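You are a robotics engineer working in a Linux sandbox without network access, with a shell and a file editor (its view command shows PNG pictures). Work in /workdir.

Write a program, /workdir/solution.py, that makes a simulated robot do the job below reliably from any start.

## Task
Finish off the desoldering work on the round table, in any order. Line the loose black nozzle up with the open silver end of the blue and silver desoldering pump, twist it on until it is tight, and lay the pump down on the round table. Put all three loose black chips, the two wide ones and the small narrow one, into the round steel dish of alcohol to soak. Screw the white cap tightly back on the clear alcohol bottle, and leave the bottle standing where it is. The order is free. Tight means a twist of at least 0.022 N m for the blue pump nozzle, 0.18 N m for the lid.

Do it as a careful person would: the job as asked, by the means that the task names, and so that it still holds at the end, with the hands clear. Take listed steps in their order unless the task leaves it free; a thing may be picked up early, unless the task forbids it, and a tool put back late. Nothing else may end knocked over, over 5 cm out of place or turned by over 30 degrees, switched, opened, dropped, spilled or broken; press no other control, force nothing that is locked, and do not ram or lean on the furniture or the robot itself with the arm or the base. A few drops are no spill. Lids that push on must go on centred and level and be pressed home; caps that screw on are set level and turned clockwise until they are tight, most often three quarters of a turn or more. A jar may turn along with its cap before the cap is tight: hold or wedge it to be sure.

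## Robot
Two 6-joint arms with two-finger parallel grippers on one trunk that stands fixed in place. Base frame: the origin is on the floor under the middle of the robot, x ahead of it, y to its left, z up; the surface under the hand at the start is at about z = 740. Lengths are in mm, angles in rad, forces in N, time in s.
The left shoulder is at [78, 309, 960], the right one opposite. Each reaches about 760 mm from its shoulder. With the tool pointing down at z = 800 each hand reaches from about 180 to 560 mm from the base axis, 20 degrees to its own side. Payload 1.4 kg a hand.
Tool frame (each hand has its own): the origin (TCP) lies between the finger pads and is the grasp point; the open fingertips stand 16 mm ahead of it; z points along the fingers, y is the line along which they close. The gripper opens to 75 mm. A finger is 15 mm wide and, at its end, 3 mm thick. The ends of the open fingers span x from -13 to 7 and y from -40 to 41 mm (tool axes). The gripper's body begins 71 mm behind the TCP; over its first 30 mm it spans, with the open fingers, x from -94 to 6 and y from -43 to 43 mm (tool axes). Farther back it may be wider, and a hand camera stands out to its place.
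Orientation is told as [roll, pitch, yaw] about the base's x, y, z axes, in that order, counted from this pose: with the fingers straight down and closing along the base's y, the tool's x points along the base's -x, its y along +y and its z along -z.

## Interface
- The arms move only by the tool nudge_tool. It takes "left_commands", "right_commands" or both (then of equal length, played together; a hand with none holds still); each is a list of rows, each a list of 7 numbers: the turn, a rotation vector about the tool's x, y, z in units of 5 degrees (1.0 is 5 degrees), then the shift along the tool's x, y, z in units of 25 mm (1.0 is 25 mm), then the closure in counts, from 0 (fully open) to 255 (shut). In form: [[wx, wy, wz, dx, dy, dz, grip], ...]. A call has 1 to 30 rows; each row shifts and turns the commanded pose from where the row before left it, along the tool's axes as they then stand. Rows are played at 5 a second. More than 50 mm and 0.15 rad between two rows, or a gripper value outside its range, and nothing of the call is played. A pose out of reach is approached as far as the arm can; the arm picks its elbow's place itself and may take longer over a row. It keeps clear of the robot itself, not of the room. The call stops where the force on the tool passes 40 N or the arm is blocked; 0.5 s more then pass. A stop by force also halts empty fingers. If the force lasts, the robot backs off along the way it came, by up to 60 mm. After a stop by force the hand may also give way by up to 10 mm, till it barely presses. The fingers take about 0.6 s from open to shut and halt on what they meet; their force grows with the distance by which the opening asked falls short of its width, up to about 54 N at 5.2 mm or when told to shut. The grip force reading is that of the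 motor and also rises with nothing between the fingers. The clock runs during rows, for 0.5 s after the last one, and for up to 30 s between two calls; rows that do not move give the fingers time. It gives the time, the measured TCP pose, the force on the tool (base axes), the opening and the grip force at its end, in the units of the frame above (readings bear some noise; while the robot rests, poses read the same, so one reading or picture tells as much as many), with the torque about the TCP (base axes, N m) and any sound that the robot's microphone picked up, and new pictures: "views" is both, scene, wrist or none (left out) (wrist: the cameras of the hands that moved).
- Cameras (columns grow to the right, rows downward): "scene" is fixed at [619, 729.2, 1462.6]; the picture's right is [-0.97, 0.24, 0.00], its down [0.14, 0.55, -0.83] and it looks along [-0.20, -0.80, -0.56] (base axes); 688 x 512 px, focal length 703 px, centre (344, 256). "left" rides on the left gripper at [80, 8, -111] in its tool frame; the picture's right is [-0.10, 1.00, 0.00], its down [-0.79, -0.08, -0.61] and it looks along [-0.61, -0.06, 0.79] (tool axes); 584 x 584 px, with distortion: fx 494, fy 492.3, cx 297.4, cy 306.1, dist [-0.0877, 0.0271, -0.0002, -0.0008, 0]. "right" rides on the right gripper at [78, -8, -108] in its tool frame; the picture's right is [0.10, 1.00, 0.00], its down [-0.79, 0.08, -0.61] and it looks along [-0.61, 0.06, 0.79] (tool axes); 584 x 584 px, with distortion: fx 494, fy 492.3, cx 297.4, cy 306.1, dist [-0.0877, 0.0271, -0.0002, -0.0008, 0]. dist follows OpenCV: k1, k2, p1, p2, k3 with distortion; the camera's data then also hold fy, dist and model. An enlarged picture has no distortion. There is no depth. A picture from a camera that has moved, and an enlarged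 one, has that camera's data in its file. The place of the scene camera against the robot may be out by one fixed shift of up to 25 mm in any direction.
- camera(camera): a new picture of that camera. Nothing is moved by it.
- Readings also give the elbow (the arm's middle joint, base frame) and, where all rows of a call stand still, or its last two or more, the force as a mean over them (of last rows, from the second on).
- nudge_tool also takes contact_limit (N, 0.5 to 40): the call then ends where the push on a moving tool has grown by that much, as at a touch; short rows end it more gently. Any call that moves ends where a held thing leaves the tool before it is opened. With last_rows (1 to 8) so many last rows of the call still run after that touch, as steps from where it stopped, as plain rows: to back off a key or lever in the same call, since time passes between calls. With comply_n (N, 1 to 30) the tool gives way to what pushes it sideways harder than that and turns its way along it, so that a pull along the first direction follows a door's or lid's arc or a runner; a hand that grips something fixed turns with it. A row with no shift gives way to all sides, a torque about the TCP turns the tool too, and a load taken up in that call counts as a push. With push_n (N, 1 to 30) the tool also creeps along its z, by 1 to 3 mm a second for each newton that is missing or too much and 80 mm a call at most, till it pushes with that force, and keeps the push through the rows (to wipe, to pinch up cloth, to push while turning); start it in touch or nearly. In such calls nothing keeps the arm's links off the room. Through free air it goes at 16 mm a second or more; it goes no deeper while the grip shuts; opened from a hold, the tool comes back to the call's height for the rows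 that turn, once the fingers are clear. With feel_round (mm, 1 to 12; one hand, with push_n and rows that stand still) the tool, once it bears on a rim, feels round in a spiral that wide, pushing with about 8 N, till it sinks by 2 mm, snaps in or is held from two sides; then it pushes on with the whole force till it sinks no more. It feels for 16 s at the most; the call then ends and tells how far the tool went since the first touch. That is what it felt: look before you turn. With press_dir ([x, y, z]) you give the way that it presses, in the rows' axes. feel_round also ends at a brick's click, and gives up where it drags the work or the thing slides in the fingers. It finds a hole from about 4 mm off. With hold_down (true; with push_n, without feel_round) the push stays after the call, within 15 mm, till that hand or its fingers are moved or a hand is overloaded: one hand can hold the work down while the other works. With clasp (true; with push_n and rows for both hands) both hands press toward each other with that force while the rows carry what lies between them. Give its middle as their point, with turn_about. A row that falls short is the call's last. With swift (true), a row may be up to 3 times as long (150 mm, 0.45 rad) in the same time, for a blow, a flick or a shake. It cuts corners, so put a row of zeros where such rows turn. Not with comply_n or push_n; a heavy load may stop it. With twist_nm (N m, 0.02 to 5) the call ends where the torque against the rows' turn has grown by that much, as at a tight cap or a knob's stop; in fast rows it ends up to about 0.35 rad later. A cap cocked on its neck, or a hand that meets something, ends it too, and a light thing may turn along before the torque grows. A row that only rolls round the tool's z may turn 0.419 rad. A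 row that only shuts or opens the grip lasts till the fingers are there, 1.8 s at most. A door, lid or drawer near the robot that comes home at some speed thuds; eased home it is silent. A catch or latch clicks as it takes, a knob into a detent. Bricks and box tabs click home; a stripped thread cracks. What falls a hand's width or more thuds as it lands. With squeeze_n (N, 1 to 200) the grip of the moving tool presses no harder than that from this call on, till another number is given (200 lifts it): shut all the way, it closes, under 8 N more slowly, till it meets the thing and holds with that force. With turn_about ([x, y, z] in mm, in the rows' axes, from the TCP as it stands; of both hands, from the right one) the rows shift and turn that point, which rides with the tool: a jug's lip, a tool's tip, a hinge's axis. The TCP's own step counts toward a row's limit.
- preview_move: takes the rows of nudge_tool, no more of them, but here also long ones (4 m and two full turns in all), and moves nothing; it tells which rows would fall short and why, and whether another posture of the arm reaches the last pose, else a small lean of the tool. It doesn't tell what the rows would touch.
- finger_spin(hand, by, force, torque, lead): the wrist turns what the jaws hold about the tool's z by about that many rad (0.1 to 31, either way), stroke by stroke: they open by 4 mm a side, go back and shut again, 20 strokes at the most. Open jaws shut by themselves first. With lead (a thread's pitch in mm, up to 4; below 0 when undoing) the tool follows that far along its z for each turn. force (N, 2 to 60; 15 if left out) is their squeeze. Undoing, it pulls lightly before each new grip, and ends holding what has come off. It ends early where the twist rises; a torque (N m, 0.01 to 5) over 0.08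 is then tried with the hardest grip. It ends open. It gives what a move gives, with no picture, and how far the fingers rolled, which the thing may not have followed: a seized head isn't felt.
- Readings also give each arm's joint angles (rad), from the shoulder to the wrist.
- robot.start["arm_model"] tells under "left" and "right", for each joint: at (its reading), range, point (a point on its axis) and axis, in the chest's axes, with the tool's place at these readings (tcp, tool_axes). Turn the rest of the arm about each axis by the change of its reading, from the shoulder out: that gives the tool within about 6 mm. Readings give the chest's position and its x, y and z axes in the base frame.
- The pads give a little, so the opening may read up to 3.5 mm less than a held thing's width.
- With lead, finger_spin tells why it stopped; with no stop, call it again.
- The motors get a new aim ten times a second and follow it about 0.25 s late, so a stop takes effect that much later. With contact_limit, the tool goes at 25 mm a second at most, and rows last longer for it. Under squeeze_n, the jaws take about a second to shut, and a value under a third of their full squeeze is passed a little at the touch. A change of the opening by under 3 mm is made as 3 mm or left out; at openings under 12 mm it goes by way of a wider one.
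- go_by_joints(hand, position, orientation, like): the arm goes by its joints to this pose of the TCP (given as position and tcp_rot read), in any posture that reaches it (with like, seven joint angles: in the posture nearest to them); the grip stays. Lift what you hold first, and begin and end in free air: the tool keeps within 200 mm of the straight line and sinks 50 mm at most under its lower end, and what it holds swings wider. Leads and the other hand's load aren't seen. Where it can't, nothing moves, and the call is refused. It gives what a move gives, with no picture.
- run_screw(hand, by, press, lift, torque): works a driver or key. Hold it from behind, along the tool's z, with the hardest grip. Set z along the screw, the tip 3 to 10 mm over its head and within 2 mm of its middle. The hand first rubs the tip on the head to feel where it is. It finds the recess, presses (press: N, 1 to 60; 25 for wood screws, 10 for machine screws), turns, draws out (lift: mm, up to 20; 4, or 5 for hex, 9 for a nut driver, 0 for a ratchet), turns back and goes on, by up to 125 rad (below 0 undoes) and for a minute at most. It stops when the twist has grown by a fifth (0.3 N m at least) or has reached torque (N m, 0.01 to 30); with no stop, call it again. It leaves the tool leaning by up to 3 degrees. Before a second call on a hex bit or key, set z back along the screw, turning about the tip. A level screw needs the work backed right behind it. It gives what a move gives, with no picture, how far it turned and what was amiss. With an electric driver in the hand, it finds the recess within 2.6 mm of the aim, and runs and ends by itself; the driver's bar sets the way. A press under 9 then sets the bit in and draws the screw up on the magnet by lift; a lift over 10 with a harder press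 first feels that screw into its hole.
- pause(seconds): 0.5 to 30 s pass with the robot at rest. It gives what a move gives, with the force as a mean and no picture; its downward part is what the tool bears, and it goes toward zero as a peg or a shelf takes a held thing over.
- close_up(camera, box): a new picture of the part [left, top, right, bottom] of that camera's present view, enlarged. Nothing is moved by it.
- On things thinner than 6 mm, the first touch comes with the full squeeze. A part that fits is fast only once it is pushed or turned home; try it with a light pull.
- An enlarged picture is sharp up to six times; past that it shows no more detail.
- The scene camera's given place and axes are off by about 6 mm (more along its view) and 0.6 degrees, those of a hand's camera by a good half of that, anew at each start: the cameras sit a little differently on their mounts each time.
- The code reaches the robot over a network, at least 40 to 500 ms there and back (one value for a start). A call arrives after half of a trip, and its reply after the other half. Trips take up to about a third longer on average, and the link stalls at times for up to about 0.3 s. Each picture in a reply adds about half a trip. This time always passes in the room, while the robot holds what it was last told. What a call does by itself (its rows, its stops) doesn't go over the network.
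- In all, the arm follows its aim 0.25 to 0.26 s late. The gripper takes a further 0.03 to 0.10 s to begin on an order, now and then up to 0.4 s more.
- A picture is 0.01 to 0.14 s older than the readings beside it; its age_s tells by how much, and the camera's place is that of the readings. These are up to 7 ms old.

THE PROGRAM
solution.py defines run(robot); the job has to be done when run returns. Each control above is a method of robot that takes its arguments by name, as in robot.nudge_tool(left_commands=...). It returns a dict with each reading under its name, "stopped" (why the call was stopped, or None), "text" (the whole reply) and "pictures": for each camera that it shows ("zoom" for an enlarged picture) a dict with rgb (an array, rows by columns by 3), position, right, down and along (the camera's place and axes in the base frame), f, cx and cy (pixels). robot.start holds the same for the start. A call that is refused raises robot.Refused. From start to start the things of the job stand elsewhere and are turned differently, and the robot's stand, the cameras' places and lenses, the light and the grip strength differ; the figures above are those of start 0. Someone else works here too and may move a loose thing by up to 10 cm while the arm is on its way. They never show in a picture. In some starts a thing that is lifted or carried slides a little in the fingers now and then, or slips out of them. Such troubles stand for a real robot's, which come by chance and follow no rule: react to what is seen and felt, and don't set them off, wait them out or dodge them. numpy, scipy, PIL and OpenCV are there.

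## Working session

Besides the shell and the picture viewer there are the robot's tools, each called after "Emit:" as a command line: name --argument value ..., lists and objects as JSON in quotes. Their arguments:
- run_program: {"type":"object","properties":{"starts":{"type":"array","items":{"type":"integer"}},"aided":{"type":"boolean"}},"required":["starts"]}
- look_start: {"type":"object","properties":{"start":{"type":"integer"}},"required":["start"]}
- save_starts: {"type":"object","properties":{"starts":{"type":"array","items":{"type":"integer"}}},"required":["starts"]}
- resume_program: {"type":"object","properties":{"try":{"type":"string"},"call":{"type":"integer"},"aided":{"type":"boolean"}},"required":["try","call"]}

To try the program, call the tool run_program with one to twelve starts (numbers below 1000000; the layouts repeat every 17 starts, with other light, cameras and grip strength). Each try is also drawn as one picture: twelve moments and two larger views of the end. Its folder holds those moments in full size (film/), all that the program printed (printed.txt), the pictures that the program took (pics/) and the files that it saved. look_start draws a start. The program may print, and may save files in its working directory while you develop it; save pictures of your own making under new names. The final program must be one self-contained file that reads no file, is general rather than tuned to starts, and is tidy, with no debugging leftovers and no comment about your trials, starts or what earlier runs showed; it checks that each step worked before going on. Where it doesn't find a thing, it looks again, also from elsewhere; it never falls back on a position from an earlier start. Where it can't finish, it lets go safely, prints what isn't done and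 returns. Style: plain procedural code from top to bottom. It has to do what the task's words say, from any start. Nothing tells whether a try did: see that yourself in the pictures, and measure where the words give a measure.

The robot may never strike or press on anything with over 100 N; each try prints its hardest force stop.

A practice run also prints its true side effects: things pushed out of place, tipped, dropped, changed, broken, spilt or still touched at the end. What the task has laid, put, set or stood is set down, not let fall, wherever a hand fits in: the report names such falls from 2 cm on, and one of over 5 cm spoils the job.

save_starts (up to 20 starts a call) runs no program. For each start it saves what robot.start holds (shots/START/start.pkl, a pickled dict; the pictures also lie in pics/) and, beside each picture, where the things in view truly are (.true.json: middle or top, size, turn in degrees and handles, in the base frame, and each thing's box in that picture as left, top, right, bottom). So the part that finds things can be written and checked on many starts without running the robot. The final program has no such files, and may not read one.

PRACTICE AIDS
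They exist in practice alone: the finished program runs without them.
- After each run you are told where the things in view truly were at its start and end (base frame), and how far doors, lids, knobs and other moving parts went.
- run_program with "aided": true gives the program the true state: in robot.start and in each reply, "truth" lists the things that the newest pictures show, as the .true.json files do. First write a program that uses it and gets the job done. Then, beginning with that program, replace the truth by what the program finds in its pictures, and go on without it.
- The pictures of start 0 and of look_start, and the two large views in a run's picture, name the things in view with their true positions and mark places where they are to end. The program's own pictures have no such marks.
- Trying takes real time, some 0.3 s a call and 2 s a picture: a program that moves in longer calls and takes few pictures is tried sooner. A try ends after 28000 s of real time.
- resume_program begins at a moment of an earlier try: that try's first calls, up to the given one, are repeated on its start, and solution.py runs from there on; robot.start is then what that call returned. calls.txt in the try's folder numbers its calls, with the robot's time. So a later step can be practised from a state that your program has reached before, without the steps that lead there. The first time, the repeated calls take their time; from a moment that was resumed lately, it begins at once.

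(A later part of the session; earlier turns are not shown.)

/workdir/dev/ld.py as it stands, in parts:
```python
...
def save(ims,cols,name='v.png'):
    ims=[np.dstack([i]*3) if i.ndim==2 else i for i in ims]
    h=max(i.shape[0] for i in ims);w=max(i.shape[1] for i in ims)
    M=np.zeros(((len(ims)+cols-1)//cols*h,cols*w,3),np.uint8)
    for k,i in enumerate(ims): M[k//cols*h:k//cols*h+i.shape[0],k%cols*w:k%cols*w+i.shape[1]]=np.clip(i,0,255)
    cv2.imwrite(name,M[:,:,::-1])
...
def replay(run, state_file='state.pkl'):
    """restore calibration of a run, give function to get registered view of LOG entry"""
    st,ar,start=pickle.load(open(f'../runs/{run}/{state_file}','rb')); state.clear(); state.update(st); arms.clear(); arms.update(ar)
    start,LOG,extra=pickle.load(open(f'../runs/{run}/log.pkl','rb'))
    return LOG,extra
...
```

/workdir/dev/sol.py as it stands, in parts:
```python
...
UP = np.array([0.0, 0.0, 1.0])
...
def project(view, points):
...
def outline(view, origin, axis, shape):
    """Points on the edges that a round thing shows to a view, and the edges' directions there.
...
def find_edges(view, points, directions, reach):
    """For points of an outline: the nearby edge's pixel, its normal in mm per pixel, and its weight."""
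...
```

```bash
cd /workdir/runs; for s in 17 25 30; do echo == $s; tail -n +9 021_start$s/trace.txt | cut -c1-260; done
```

```text
== 17
[27 45.1] stroke_range left [436.2,116.2,867.0] 0.19 -> [1.55, -2.32] 
[27 45.1] plan_capping -> [left, 0.19, 1.55, -2.32] 
[30 72.2] fit_round -> [[435.9,115.7,740.0], [-0.0,-0.0,1.0], 0.65] ('whole', 25.0, 69) d=[-0.3,-0.52,-0.0]
[35 78.7] fit_round -> [[436.5,115.9,740.0], [-0.0,-0.0,1.0], 0.7] ('whole', 25.0, 69) d=[0.32,-0.32,-0.0]
[38 82.8] fit_round -> [[436.2,116.6,740.0], [0.0,0.0,1.0], 0.75] ('whole', 25.0, 69) d=[0.06,0.34,-0.0]
[43 89.4] fit_round -> [[435.7,116.6,740.0], [0.0,-0.0,1.0], 0.78] ('whole', 25.0, 69) d=[-0.4,0.43,-0.0]
[43 89.4] stroke_range left [436.2,116.2,867.0] 0.19 -> [1.55, -2.32] 
[43 89.4] plan_capping -> [left, 0.19, 1.55, -2.32] 
[43 89.4] best_way (cap, [302.9,28.1,740.0], 0.0, 0.85) ... -> [left, 5.5, 0.19] 
[49 101.4] fit_round -> [[303.2,28.0,740.0], [-0.0,0.0,1.0], 0.96] ('far', 13.6, 15.5) d=[0.23,-0.1,-0.0]
[53 104.8] fit_round -> [[303.1,28.0,740.0], [-0.0,-0.0,1.0], 0.92] ('far', 13.6, 15.5) d=[-0.03,0.07,-0.0]
[55 107.3] touch left None from [-0.0,-1.2,3.1] miss [0.38,0.22,0.54] foot None F [-2.0, 1.9, 1.4]
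[57 110.7] pick_up (cap, [303.1,28.0,740.0], 0.0, 0.85) [left, 5.5, 0.19] -> None w=26.5 foot=[3.6,-0.0,17.8]
[62 122.9] find -> (bottle, [435.8,116.3,740.0], 0.0, 0.55) 
[63 122.9] fit_round -> [[435.9,116.7,740.0], [-0.0,0.0,1.0], 0.83] ('whole', 25.0, 69) d=[0.13,0.36,-0.0]
[64 122.9] fit_round -> [[2.7,-0.0,18.3], [-0.18,-0.01,-0.98], 0.88] ('far', 13.6, 15.5) d=[-0.89,-0.04,0.47]
[66 125.3] find -> (bottle, [435.7,116.1,740.0], 0.0, 0.52) 
[67 125.3] fit_round -> [[435.8,116.6,740.0], [-0.0,0.0,1.0], 0.81] ('whole', 25.0, 69) d=[0.16,0.44,-0.0]
[68 125.3] fit_round -> [[2.6,-0.0,18.4], [-0.19,-0.01,-0.98], 0.94] ('far', 13.6, 15.5) d=[-0.11,0.03,0.17]
[73 131.2] touch left cap from [0.5,-0.0,8.8] miss [1.3,-0.5,5.3] foot [437.2,116.0,871.8] F [1.3, -1.7, 3.2]
[76 135.2] touch left cap from [0.8,-0.1,9.0] miss [-0.84,0.59,0.78] foot [434.9,117.2,867.3] F [-7.5, 2.7, -0.9]
[77 136.8] touch left cap from [-0.8,0.6,8.3] miss [-0.3,-0.3,3.4] foot [435.6,116.2,862.4] F [-0.9, 0.0, 3.4]
[77 136.8] seat_cap -> None [-0.2,-0.4,122.4]
[78 143.1] twist -> False [-1.75, 0.26] F=[-7.9, 3.9, 1.1] Mz=0.01 off=[-1.5,2.5,5.2] yaw=-1.75 [('l bottle', [421.0, 133.0, 807.0], 20.0, 1), ('lid', [422.0, 133.0, 871.0], -100.0, 1)]
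[79 144.3] touch left None from [-1.5,2.4,1.2] miss [-0.7,1.3,1.5] foot None F [-4.7, 2.0, 0.0]
[81 146.6] PUT
[86 155.8] KEPT
[86 155.8] plan_tightening -> ... ['left', 1.28, 1.15, [2.04, 0.64]]
[88 161.1] find -> (bottle, [434.5,121.2,740.0], 0.0, 0.48) 
[99 177.0] fit_round -> [[434.2,121.1,863.5], [-0.0,-0.01,1.0], 0.92] ('sides', 13.8, 2, 14) d=[-0.3,-0.0,1.5]
[102 179.4] fit_round -> [[433.7,121.9,864.3], [-0.0,-0.0,1.0], 0.93] ('sides', 13.8, 2, 14) d=[-0.53,0.79,0.79]
[107 187.4] twist -> False [0.64, 0.26] F=[-2.9, -4.8, 2.2] Mz=0.13 off=[-2.9,-0.2,0.2] yaw=0.65 [('l bottle', [421.0, 131.0, 807.0], 20.0, 0), ('lid', [420.0, 132.0, 870.0], -179.0, 0)]
[112 192.8] fit_round -> [[434.7,120.2,863.3], [-0.0,-0.0,1.0], 0.92] ('sides', 13.8, 2, 14) d=[1.1,-1.7,-1.0]
[116 200.7] twist -> False [0.64, 0.26] F=[-3.4, -5.1, 1.8] Mz=0.08 off=[-3.1,0.3,-1.0] yaw=0.65 [('l bottle', [420.0, 129.0, 807.0], 20.0, 0), ('lid', [420.0, 130.0, 870.0], 102.0, 0)]
[121 205.8] fit_round -> [[433.6,119.6,862.5], [-0.0,0.0,1.0], 0.94] ('sides', 13.8, 2, 14) d=[-1.1,-0.7,-0.8]
[127 214.8] STOP stopped in row 12 (right hand): the torque grew by the amount asked; the commanded pose is
[127 214.8] twist -> True [0.64, 0.26] F=[0.6, 1.3, 0.3] Mz=-0.22 off=[-2.1,1.5,-1.5] yaw=0.80 [('l bottle', [420.0, 130.0, 807.0], 19.0, 0), ('lid', [419.0, 130.0, 869.0], 31.0, 0)]
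== 25
[27 51.5] stroke_range left [515.3,121.8,867.0] 0.19 -> [0.96, -1.71] 
[27 51.5] plan_capping -> [left, 0.19, 0.96, -1.71] 
[30 77.6] fit_round -> [[515.6,121.4,740.0], [-0.0,-0.0,1.0], 0.71] ('whole', 25.0, 69) d=[0.27,-0.44,0.0]
[33 81.7] fit_round -> [[515.8,121.7,740.0], [-0.0,-0.0,1.0], 0.77] ('whole', 25.0, 69) d=[0.51,-0.17,-0.0]
[38 88.9] fit_round -> [[515.7,122.3,740.0], [-0.0,0.0,1.0], 0.78] ('whole', 25.0, 69) d=[0.42,0.45,0.0]
[43 96.0] fit_round -> [[515.6,122.4,740.0], [-0.0,-0.0,1.0], 0.73] ('whole', 25.0, 69) d=[0.32,0.51,0.0]
[43 96.0] stroke_range left [515.3,121.8,867.0] 0.19 -> [0.96, -1.71] 
[43 96.0] plan_capping -> [left, 0.19, 0.96, -1.71] 
[43 96.0] best_way (cap, [365.1,38.1,740.0], 0.0, 0.87) ... -> [left, 5.5, 0.19] 
[48 106.4] fit_round -> [[365.4,38.0,740.0], [-0.0,0.0,1.0], 0.98] ('far', 13.6, 15.5) d=[0.3,-0.2,-0.0]
[53 111.5] fit_round -> [[365.4,38.0,740.0], [0.0,-0.0,1.0], 0.98] ('far', 13.6, 15.5) d=[0.04,0.02,-0.0]
[55 115.1] touch left None from [0.9,-0.3,3.7] miss [-0.8,0.96,-0.73] foot None F [-1.2, 1.3, 1.0]
[57 119.0] pick_up (cap, [365.4,38.0,740.0], 0.0, 0.87) [left, 5.5, 0.19] -> None w=26.4 foot=[1.5,0.0,18.1]
[60 127.9] find -> (bottle, [515.6,122.0,740.0], 0.0, 0.57) 
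[61 127.9] fit_round -> [[515.6,122.3,740.0], [-0.0,-0.0,1.0], 0.79] ('whole', 25.0, 69) d=[-0.03,0.34,0.0]
[62 127.9] fit_round -> [[0.8,-0.2,18.6], [-0.18,0.01,-0.98], 0.94] ('far', 13.6, 15.5) d=[-0.71,-0.19,0.47]
[64 131.2] find -> (bottle, [515.6,121.9,740.0], 0.0, 0.57) 
[65 131.2] fit_round -> [[515.6,122.3,740.0], [0.0,-0.0,1.0], 0.78] ('whole', 25.0, 69) d=[0.04,0.37,0.0]
[66 131.2] fit_round -> [[0.7,-0.2,18.7], [-0.17,0.02,-0.98], 0.92] ('far', 13.6, 15.5) d=[-0.05,-0.05,0.06]
[73 140.9] touch left cap from [1.6,-1.3,10.7] miss [0.0,0.8,-1.3] foot [515.7,123.0,865.2] F [8.6, -4.2, 1.5]
[74 142.5] touch left cap from [0.0,0.8,6.2] miss [0.4,-0.6,2.8] foot [516.1,121.6,861.8] F [4.9, -1.9, 4.4]
[74 142.5] seat_cap -> None [0.5,-0.7,121.8]
[75 148.0] twist -> False [-1.71, 0.26] F=[-0.4, -0.8, 0.4] Mz=0.08 off=[-0.3,-5.6,5.3] yaw=-1.70 [('l bottle', [514.0, 115.0, 807.0], -12.0, 1), ('lid', [513.0, 116.0, 872.0], -97.0, 1)]
[76 149.6] touch left None from [-0.5,-5.1,1.3] miss [0.6,-1.8,1.3] foot None F [0.5, -1.2, 0.2]
[78 152.2] PUT
[83 163.0] KEPT
[83 163.0] plan_tightening -> ... ['left', 1.36, 1.3, [1.81, 0.41]]
== 30
[27 47.2] stroke_range left [491.4,273.8,867.0] 0.19 -> [1.81, -2.06] 
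[27 47.2] plan_capping -> [left, 0.19, 1.81, -2.06] 
[30 73.9] fit_round -> [[491.1,273.2,740.0], [0.0,0.0,1.0], 0.83] ('whole', 25.0, 69) d=[-0.32,-0.59,0.0]
[33 78.1] fit_round -> [[491.8,273.6,740.0], [-0.0,0.0,1.0], 0.84] ('whole', 25.0, 69) d=[0.45,-0.17,0.0]
[38 85.0] fit_round -> [[491.6,274.1,740.0], [-0.0,-0.0,1.0], 0.82] ('whole', 25.0, 69) d=[0.23,0.32,0.0]
[41 88.9] fit_round -> [[490.8,274.5,740.0], [0.0,0.0,1.0], 0.79] ('whole', 25.0, 69) d=[-0.58,0.75,0.0]
[41 88.9] stroke_range left [491.4,273.8,867.0] 0.19 -> [1.81, -2.06] 
[41 88.9] plan_capping -> [left, 0.19, 1.81, -2.06] 
[41 88.9] best_way (cap, [319.8,139.8,740.0], 0.0, 0.84) ... -> [left, 5.76, 0.19] 
[46 99.9] fit_round -> [[320.1,139.6,740.0], [0.0,0.0,1.0], 0.96] ('far', 13.6, 15.5) d=[0.28,-0.14,-0.0]
[50 103.2] fit_round -> [[319.9,139.7,740.0], [-0.0,-0.0,1.0], 1.0] ('far', 13.6, 15.5) d=[-0.17,0.1,-0.0]
[55 108.5] touch left None from [0.4,0.0,2.7] miss [-0.55,-0.48,-0.07] foot None F [-0.5, -0.2, 1.4]
[57 111.6] pick_up (cap, [319.9,139.7,740.0], 0.0, 0.84) [left, 5.76, 0.19] -> None w=26.7 foot=[1.5,0.1,18.2]
[60 121.6] find -> (bottle, [491.0,273.7,740.0], 0.0, 0.48) 
[61 121.6] fit_round -> [[490.8,274.6,740.0], [0.0,0.0,1.0], 0.74] ('whole', 25.0, 69) d=[-0.27,0.92,0.0]
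[62 121.6] fit_round -> [[0.5,-0.2,18.3], [-0.18,0.01,-0.98], 0.96] ('far', 13.6, 15.5) d=[-0.97,-0.21,0.04]
[64 124.3] find -> (bottle, [491.7,269.5,740.0], 0.0, 0.48) 
[65 124.3] fit_round -> [[492.0,271.4,740.0], [0.0,0.0,1.0], 0.48] ('whole', 25.0, 69) d=[0.3,1.8,0.0]
[66 124.3] fit_round -> [[0.4,-0.2,18.3], [-0.18,0.02,-0.98], 0.96] ('far', 13.6, 15.5) d=[-0.05,-0.06,0.04]
[73 132.3] touch left cap from [-0.0,1.7,9.1] miss [1.2,-1.0,5.3] foot [493.3,270.4,871.8] F [3.5, 1.6, 6.1]
[81 140.3] touch left cap from [0.5,0.3,8.8] miss [1.5,-0.3,5.3] foot [493.7,271.1,871.8] F [0.7, -1.0, 4.3]
[89 148.4] touch left cap from [-0.1,-0.7,9.7] miss [1.3,0.6,5.6] foot [493.4,271.9,872.1] F [2.1, -0.6, 5.4]
[96 155.6] touch left cap from [-0.1,0.3,8.9] miss [0.9,-0.3,5.4] foot [493.1,271.1,871.9] F [3.4, -0.2, 5.1]
[99 157.9] find -> (bottle, [491.9,269.3,740.0], 0.0, 0.47) 
[100 157.9] fit_round -> [[492.3,271.4,740.0], [-0.0,0.0,1.0], 0.46] ('whole', 25.0, 69) d=[0.4,2.1,-0.0]
[101 157.9] fit_round -> [[0.4,-0.2,18.3], [-0.18,0.02,-0.98], 0.96] ('far', 13.6, 15.5) d=[-0.03,-0.01,0.03]
[107 164.9] touch left cap from [-0.7,-0.3,9.0] miss [0.9,0.2,5.7] foot [493.0,271.5,872.2] F [4.4, -0.3, 5.0]
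[114 172.1] touch left cap from [0.2,0.1,8.5] miss [2.3,-0.7,5.5] foot [495.0,270.4,872.0] F [3.6, -0.4, 6.7]
[118 176.7] touch left cap from [0.0,0.1,8.7] miss [2.0,0.3,5.7] foot [494.3,271.9,872.2] F [4.9, -0.1, 5.6]
[126 184.7] touch left cap from [0.7,0.6,8.8] miss [1.5,-1.2,5.6] foot [493.9,269.9,872.0] F [-1.2, 1.0, 2.5]
[129 186.8] find -> (bottle, [493.1,267.7,740.0], 0.0, 0.45) 
[130 186.8] fit_round -> [[493.6,268.6,740.0], [0.0,0.0,1.0], 0.45] ('whole', 25.0, 69) d=[0.46,0.84,0.0]
[131 186.8] fit_round -> [[0.4,-0.2,18.4], [-0.17,0.02,-0.98], 0.98] ('far', 13.6, 15.5) d=[-0.03,-0.02,0.02]
[138 194.7] touch left cap from [-0.7,0.9,8.2] miss [1.0,-1.4,4.9] foot [495.2,267.4,871.4] F [1.4, -0.9, 4.3]
[144 201.0] touch left cap from [-0.5,0.2,8.6] miss [1.3,-0.7,5.3] foot [494.4,268.0,871.8] F [0.9, 0.3, 3.8]
[152 208.9] touch left cap from [-0.7,-1.1,7.7] miss [1.9,1.2,5.3] foot [495.8,269.2,871.8] F [6.9, -0.1, 6.1]
[158 215.2] touch left cap from [-0.5,-0.3,8.5] miss [1.4,0.6,5.5] foot [495.3,269.7,872.0] F [6.0, -0.8, 5.0]
[161 217.4] find -> (bottle, [491.3,274.1,740.0], 0.0, 0.45) 
[162 217.4] fit_round -> [[490.9,274.8,740.0], [-0.0,-0.0,1.0], 0.75] ('whole', 25.0, 69) d=[-0.43,0.62,0.0]
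[163 217.4] fit_round -> [[0.4,-0.2,18.4], [-0.17,0.02,-0.98], 0.94] ('far', 13.6, 15.5) d=[-0.01,0.01,0.02]
[170 225.1] touch left cap from [-0.3,-1.1,8.7] miss [1.3,0.0,5.7] foot [491.6,274.4,872.2] F [5.8, -0.1, 5.0]
[178 233.3] touch left cap from [0.3,-0.7,9.9] miss [1.7,1.4,4.8] foot [493.7,276.0,871.3] F [5.6, 0.4, 5.9]
[186 241.3] touch left cap from [0.1,-0.7,9.5] miss [1.3,0.8,1.4] foot [491.7,276.3,867.9] F [0.5, 0.4, 1.9]
[187 243.0] touch left cap from [1.3,0.8,8.9] miss [1.5,-0.8,4.0] foot [492.0,274.7,863.0] F [3.9, -0.1, 4.3]
[187 243.0] seat_cap -> None [1.1,-0.0,123.0]
[188 249.3] twist -> False [-1.49, 0.26] F=[5.0, -1.1, 1.7] Mz=0.09 off=[3.3,-5.4,6.0] yaw=-1.49 [('l bottle', [502.0, 273.0, 807.0], -42.0, 3), ('lid', [499.0, 274.0, 871.0], -100.0, 3)]
[189 250.8] touch left None from [3.0,-5.0,1.9] miss [2.5,-2.7,1.5] foot None F [-4.4, -0.9, 1.3]
[191 253.1] PUT
[196 262.6] KEPT
[196 262.6] plan_tightening -> ... ['left', 1.68, 1.3, [1.46, 0.66]]
[198 269.6] find -> (bottle, [499.7,269.4,740.0], 0.0, 0.49) 
```

View /workdir/runs/021_start17/film.png

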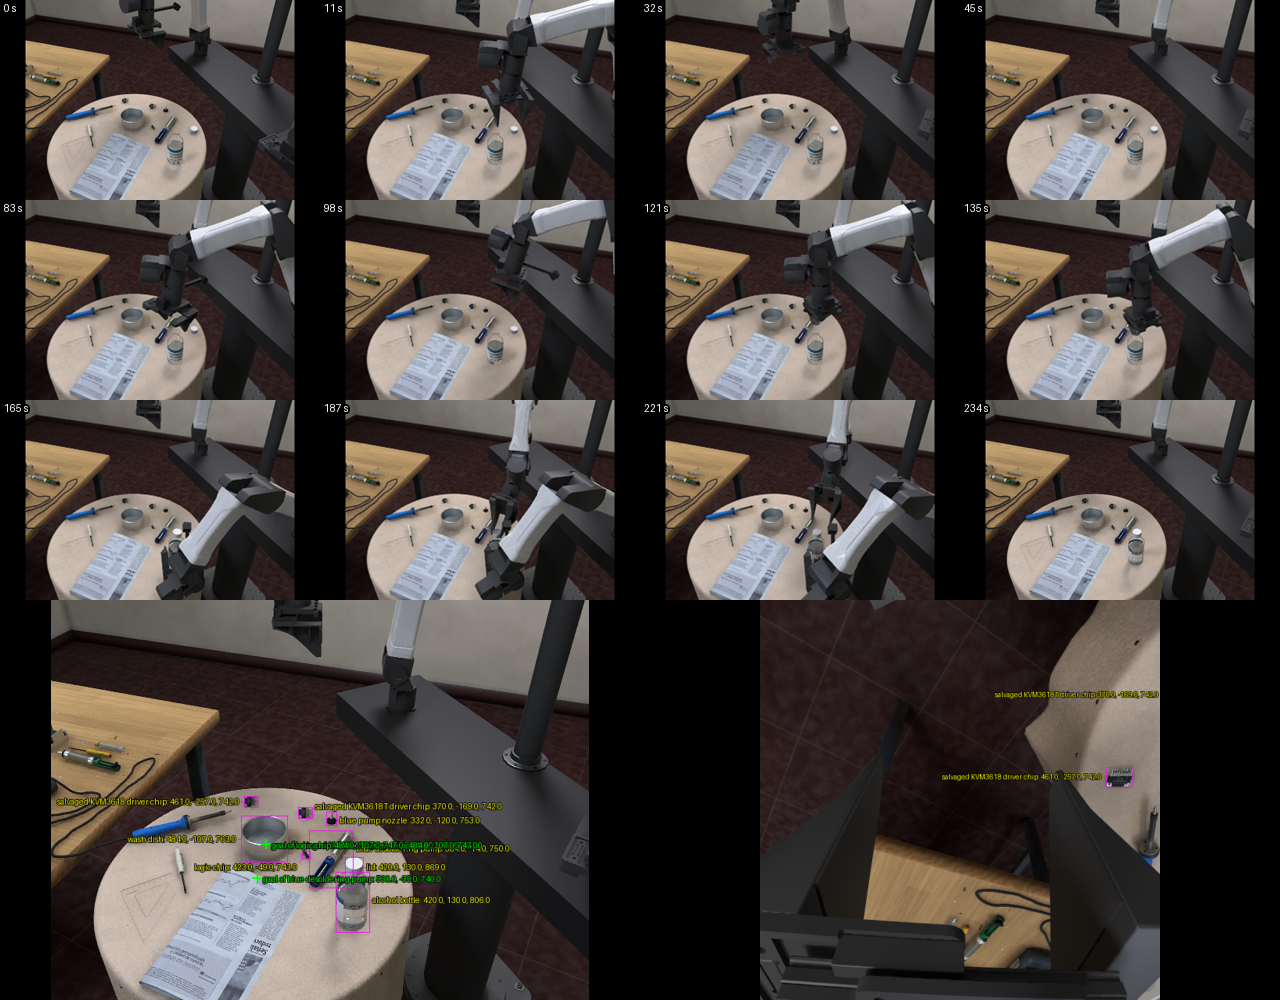

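```bash
cd /workdir/dev
cat >> ld.py <<'E'
def toned(v):
    t=(v['rgb']/np.percentile(v['rgb'].reshape(-1,3),70,axis=0)).astype(np.float32); return dict(v,tone=t,free=np.ones(t.shape[:2],np.float32))
E
cat > t37.py <<'E'
from ld import *
sets=[]
for run in ('021_start17','021_start25','021_start30'):
    LOG,FITS=replay(run); F=[f for f in FITS if f[2][0][1]==25.0][:4]
    sets.append(([toned(f[1][0]) for f in F],np.mean([f[6][0] for f in F],0)))
for name,kind,r,h in (('liquid','whole',25,69),('liq near','near',25,69),('liq far','far',25,69),('flange','near',13.7,116),('band lo','far',26.25,66),('band hi','far',26.25,75),('band lo','near',26.25,66),('band hi','near',26.25,75),('rim','whole',11,132.5),('shoulder','far',26,92.5),('bottom','far',25,3),('sides','sides',26,0)):
    out=[]
    for V,c in sets:
        x=np.array([r,h,0,0.]); sh=lambda x:[(kind,x[0],x[1])] if kind!='sides' else [(kind,x[0],30,85)]
        for reach in (1,.7,.5):
            E=[find_edges(v,*outline(v,c+[*x[2:],0],UP,sh(x)),reach) for v in V]
            f=lambda x:np.concatenate([w*((project(v,outline(v,c+[*x[2:],0],UP,sh(x))[0])-p)*n).sum(1) for v,(p,n,w) in zip(V,E)])
            x=x+least_squares(lambda d:f(x+d),np.zeros(4),loss='cauchy',f_scale=.15).x
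        out.append(f"{x} w={np.mean([e[2] for e in E]):.2f}")
    print(name,kind,*out)
save([v['rgb'] for v in sets[2][0]],2)
E
python3 t37.py
```

```text
liquid whole [24.7  70.28 -0.22 -0.07] w=0.79 [24.94 69.83 -0.32  0.05] w=0.77 [24.87 70.12 -0.15 -0.02] w=0.79
liq near near [25.68 73.47 -0.2  -0.26] w=0.77 [25.03 70.36 -0.36 -0.11] w=0.72 [24.93 70.86 -0.3   0.22] w=0.72
liq far far [24.4  70.83 -0.17 -0.  ] w=0.83 [24.8  69.96 -0.2   0.1 ] w=0.82 [24.83 70.15 -0.09 -0.08] w=0.84
flange near [ 13.64 115.88  -0.28   0.07] w=0.60 [ 13.67 115.94  -0.55  -0.06] w=0.57 [ 13.98 116.72  -0.32   0.07] w=0.65
band lo far [25.85 68.15 -0.15 -0.1 ] w=0.81 [26.12 67.69 -0.27  0.  ] w=0.82 [25.28 69.01  0.17 -0.12] w=0.83
band hi far [26.3  75.3  -0.19  0.04] w=0.71 [26.29 75.5  -0.43 -0.01] w=0.79 [26.26 75.69 -0.22 -0.02] w=0.77
band lo near [26.31 64.76 -0.07 -0.15] w=0.74 [26.26 64.34 -0.39 -0.1 ] w=0.60 [26.4  64.64 -0.44  0.1 ] w=0.68
band hi near [26.33 75.29 -0.08 -0.29] w=0.77 [26.27 74.68 -0.37 -0.26] w=0.75 [25.94 74.04 -0.57  0.19] w=0.74
rim whole [ 10.97 132.61  -0.23  -0.01] w=0.64 [ 11.01 132.83  -0.43  -0.05] w=0.56 [ 11.09 133.33  -0.22   0.15] w=0.62
shoulder far [25.44 94.59 -0.12 -0.16] w=0.83 [25.4  94.9  -0.44  0.04] w=0.79 [25.37 95.18 -0.27 -0.05] w=0.82
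bottom far [25.65  1.13  0.2  -0.43] w=0.43 [24.56  4.29 -0.2  -0.12] w=0.41 [25.19  3.04  0.34 -0.37] w=0.43
sides sides [26.05 38.99 -0.15  0.17] w=0.84 [ 26.04 156.51  -0.38   0.22] w=0.84 [ 26.02 -43.74  -0.15   0.18] w=0.85
```

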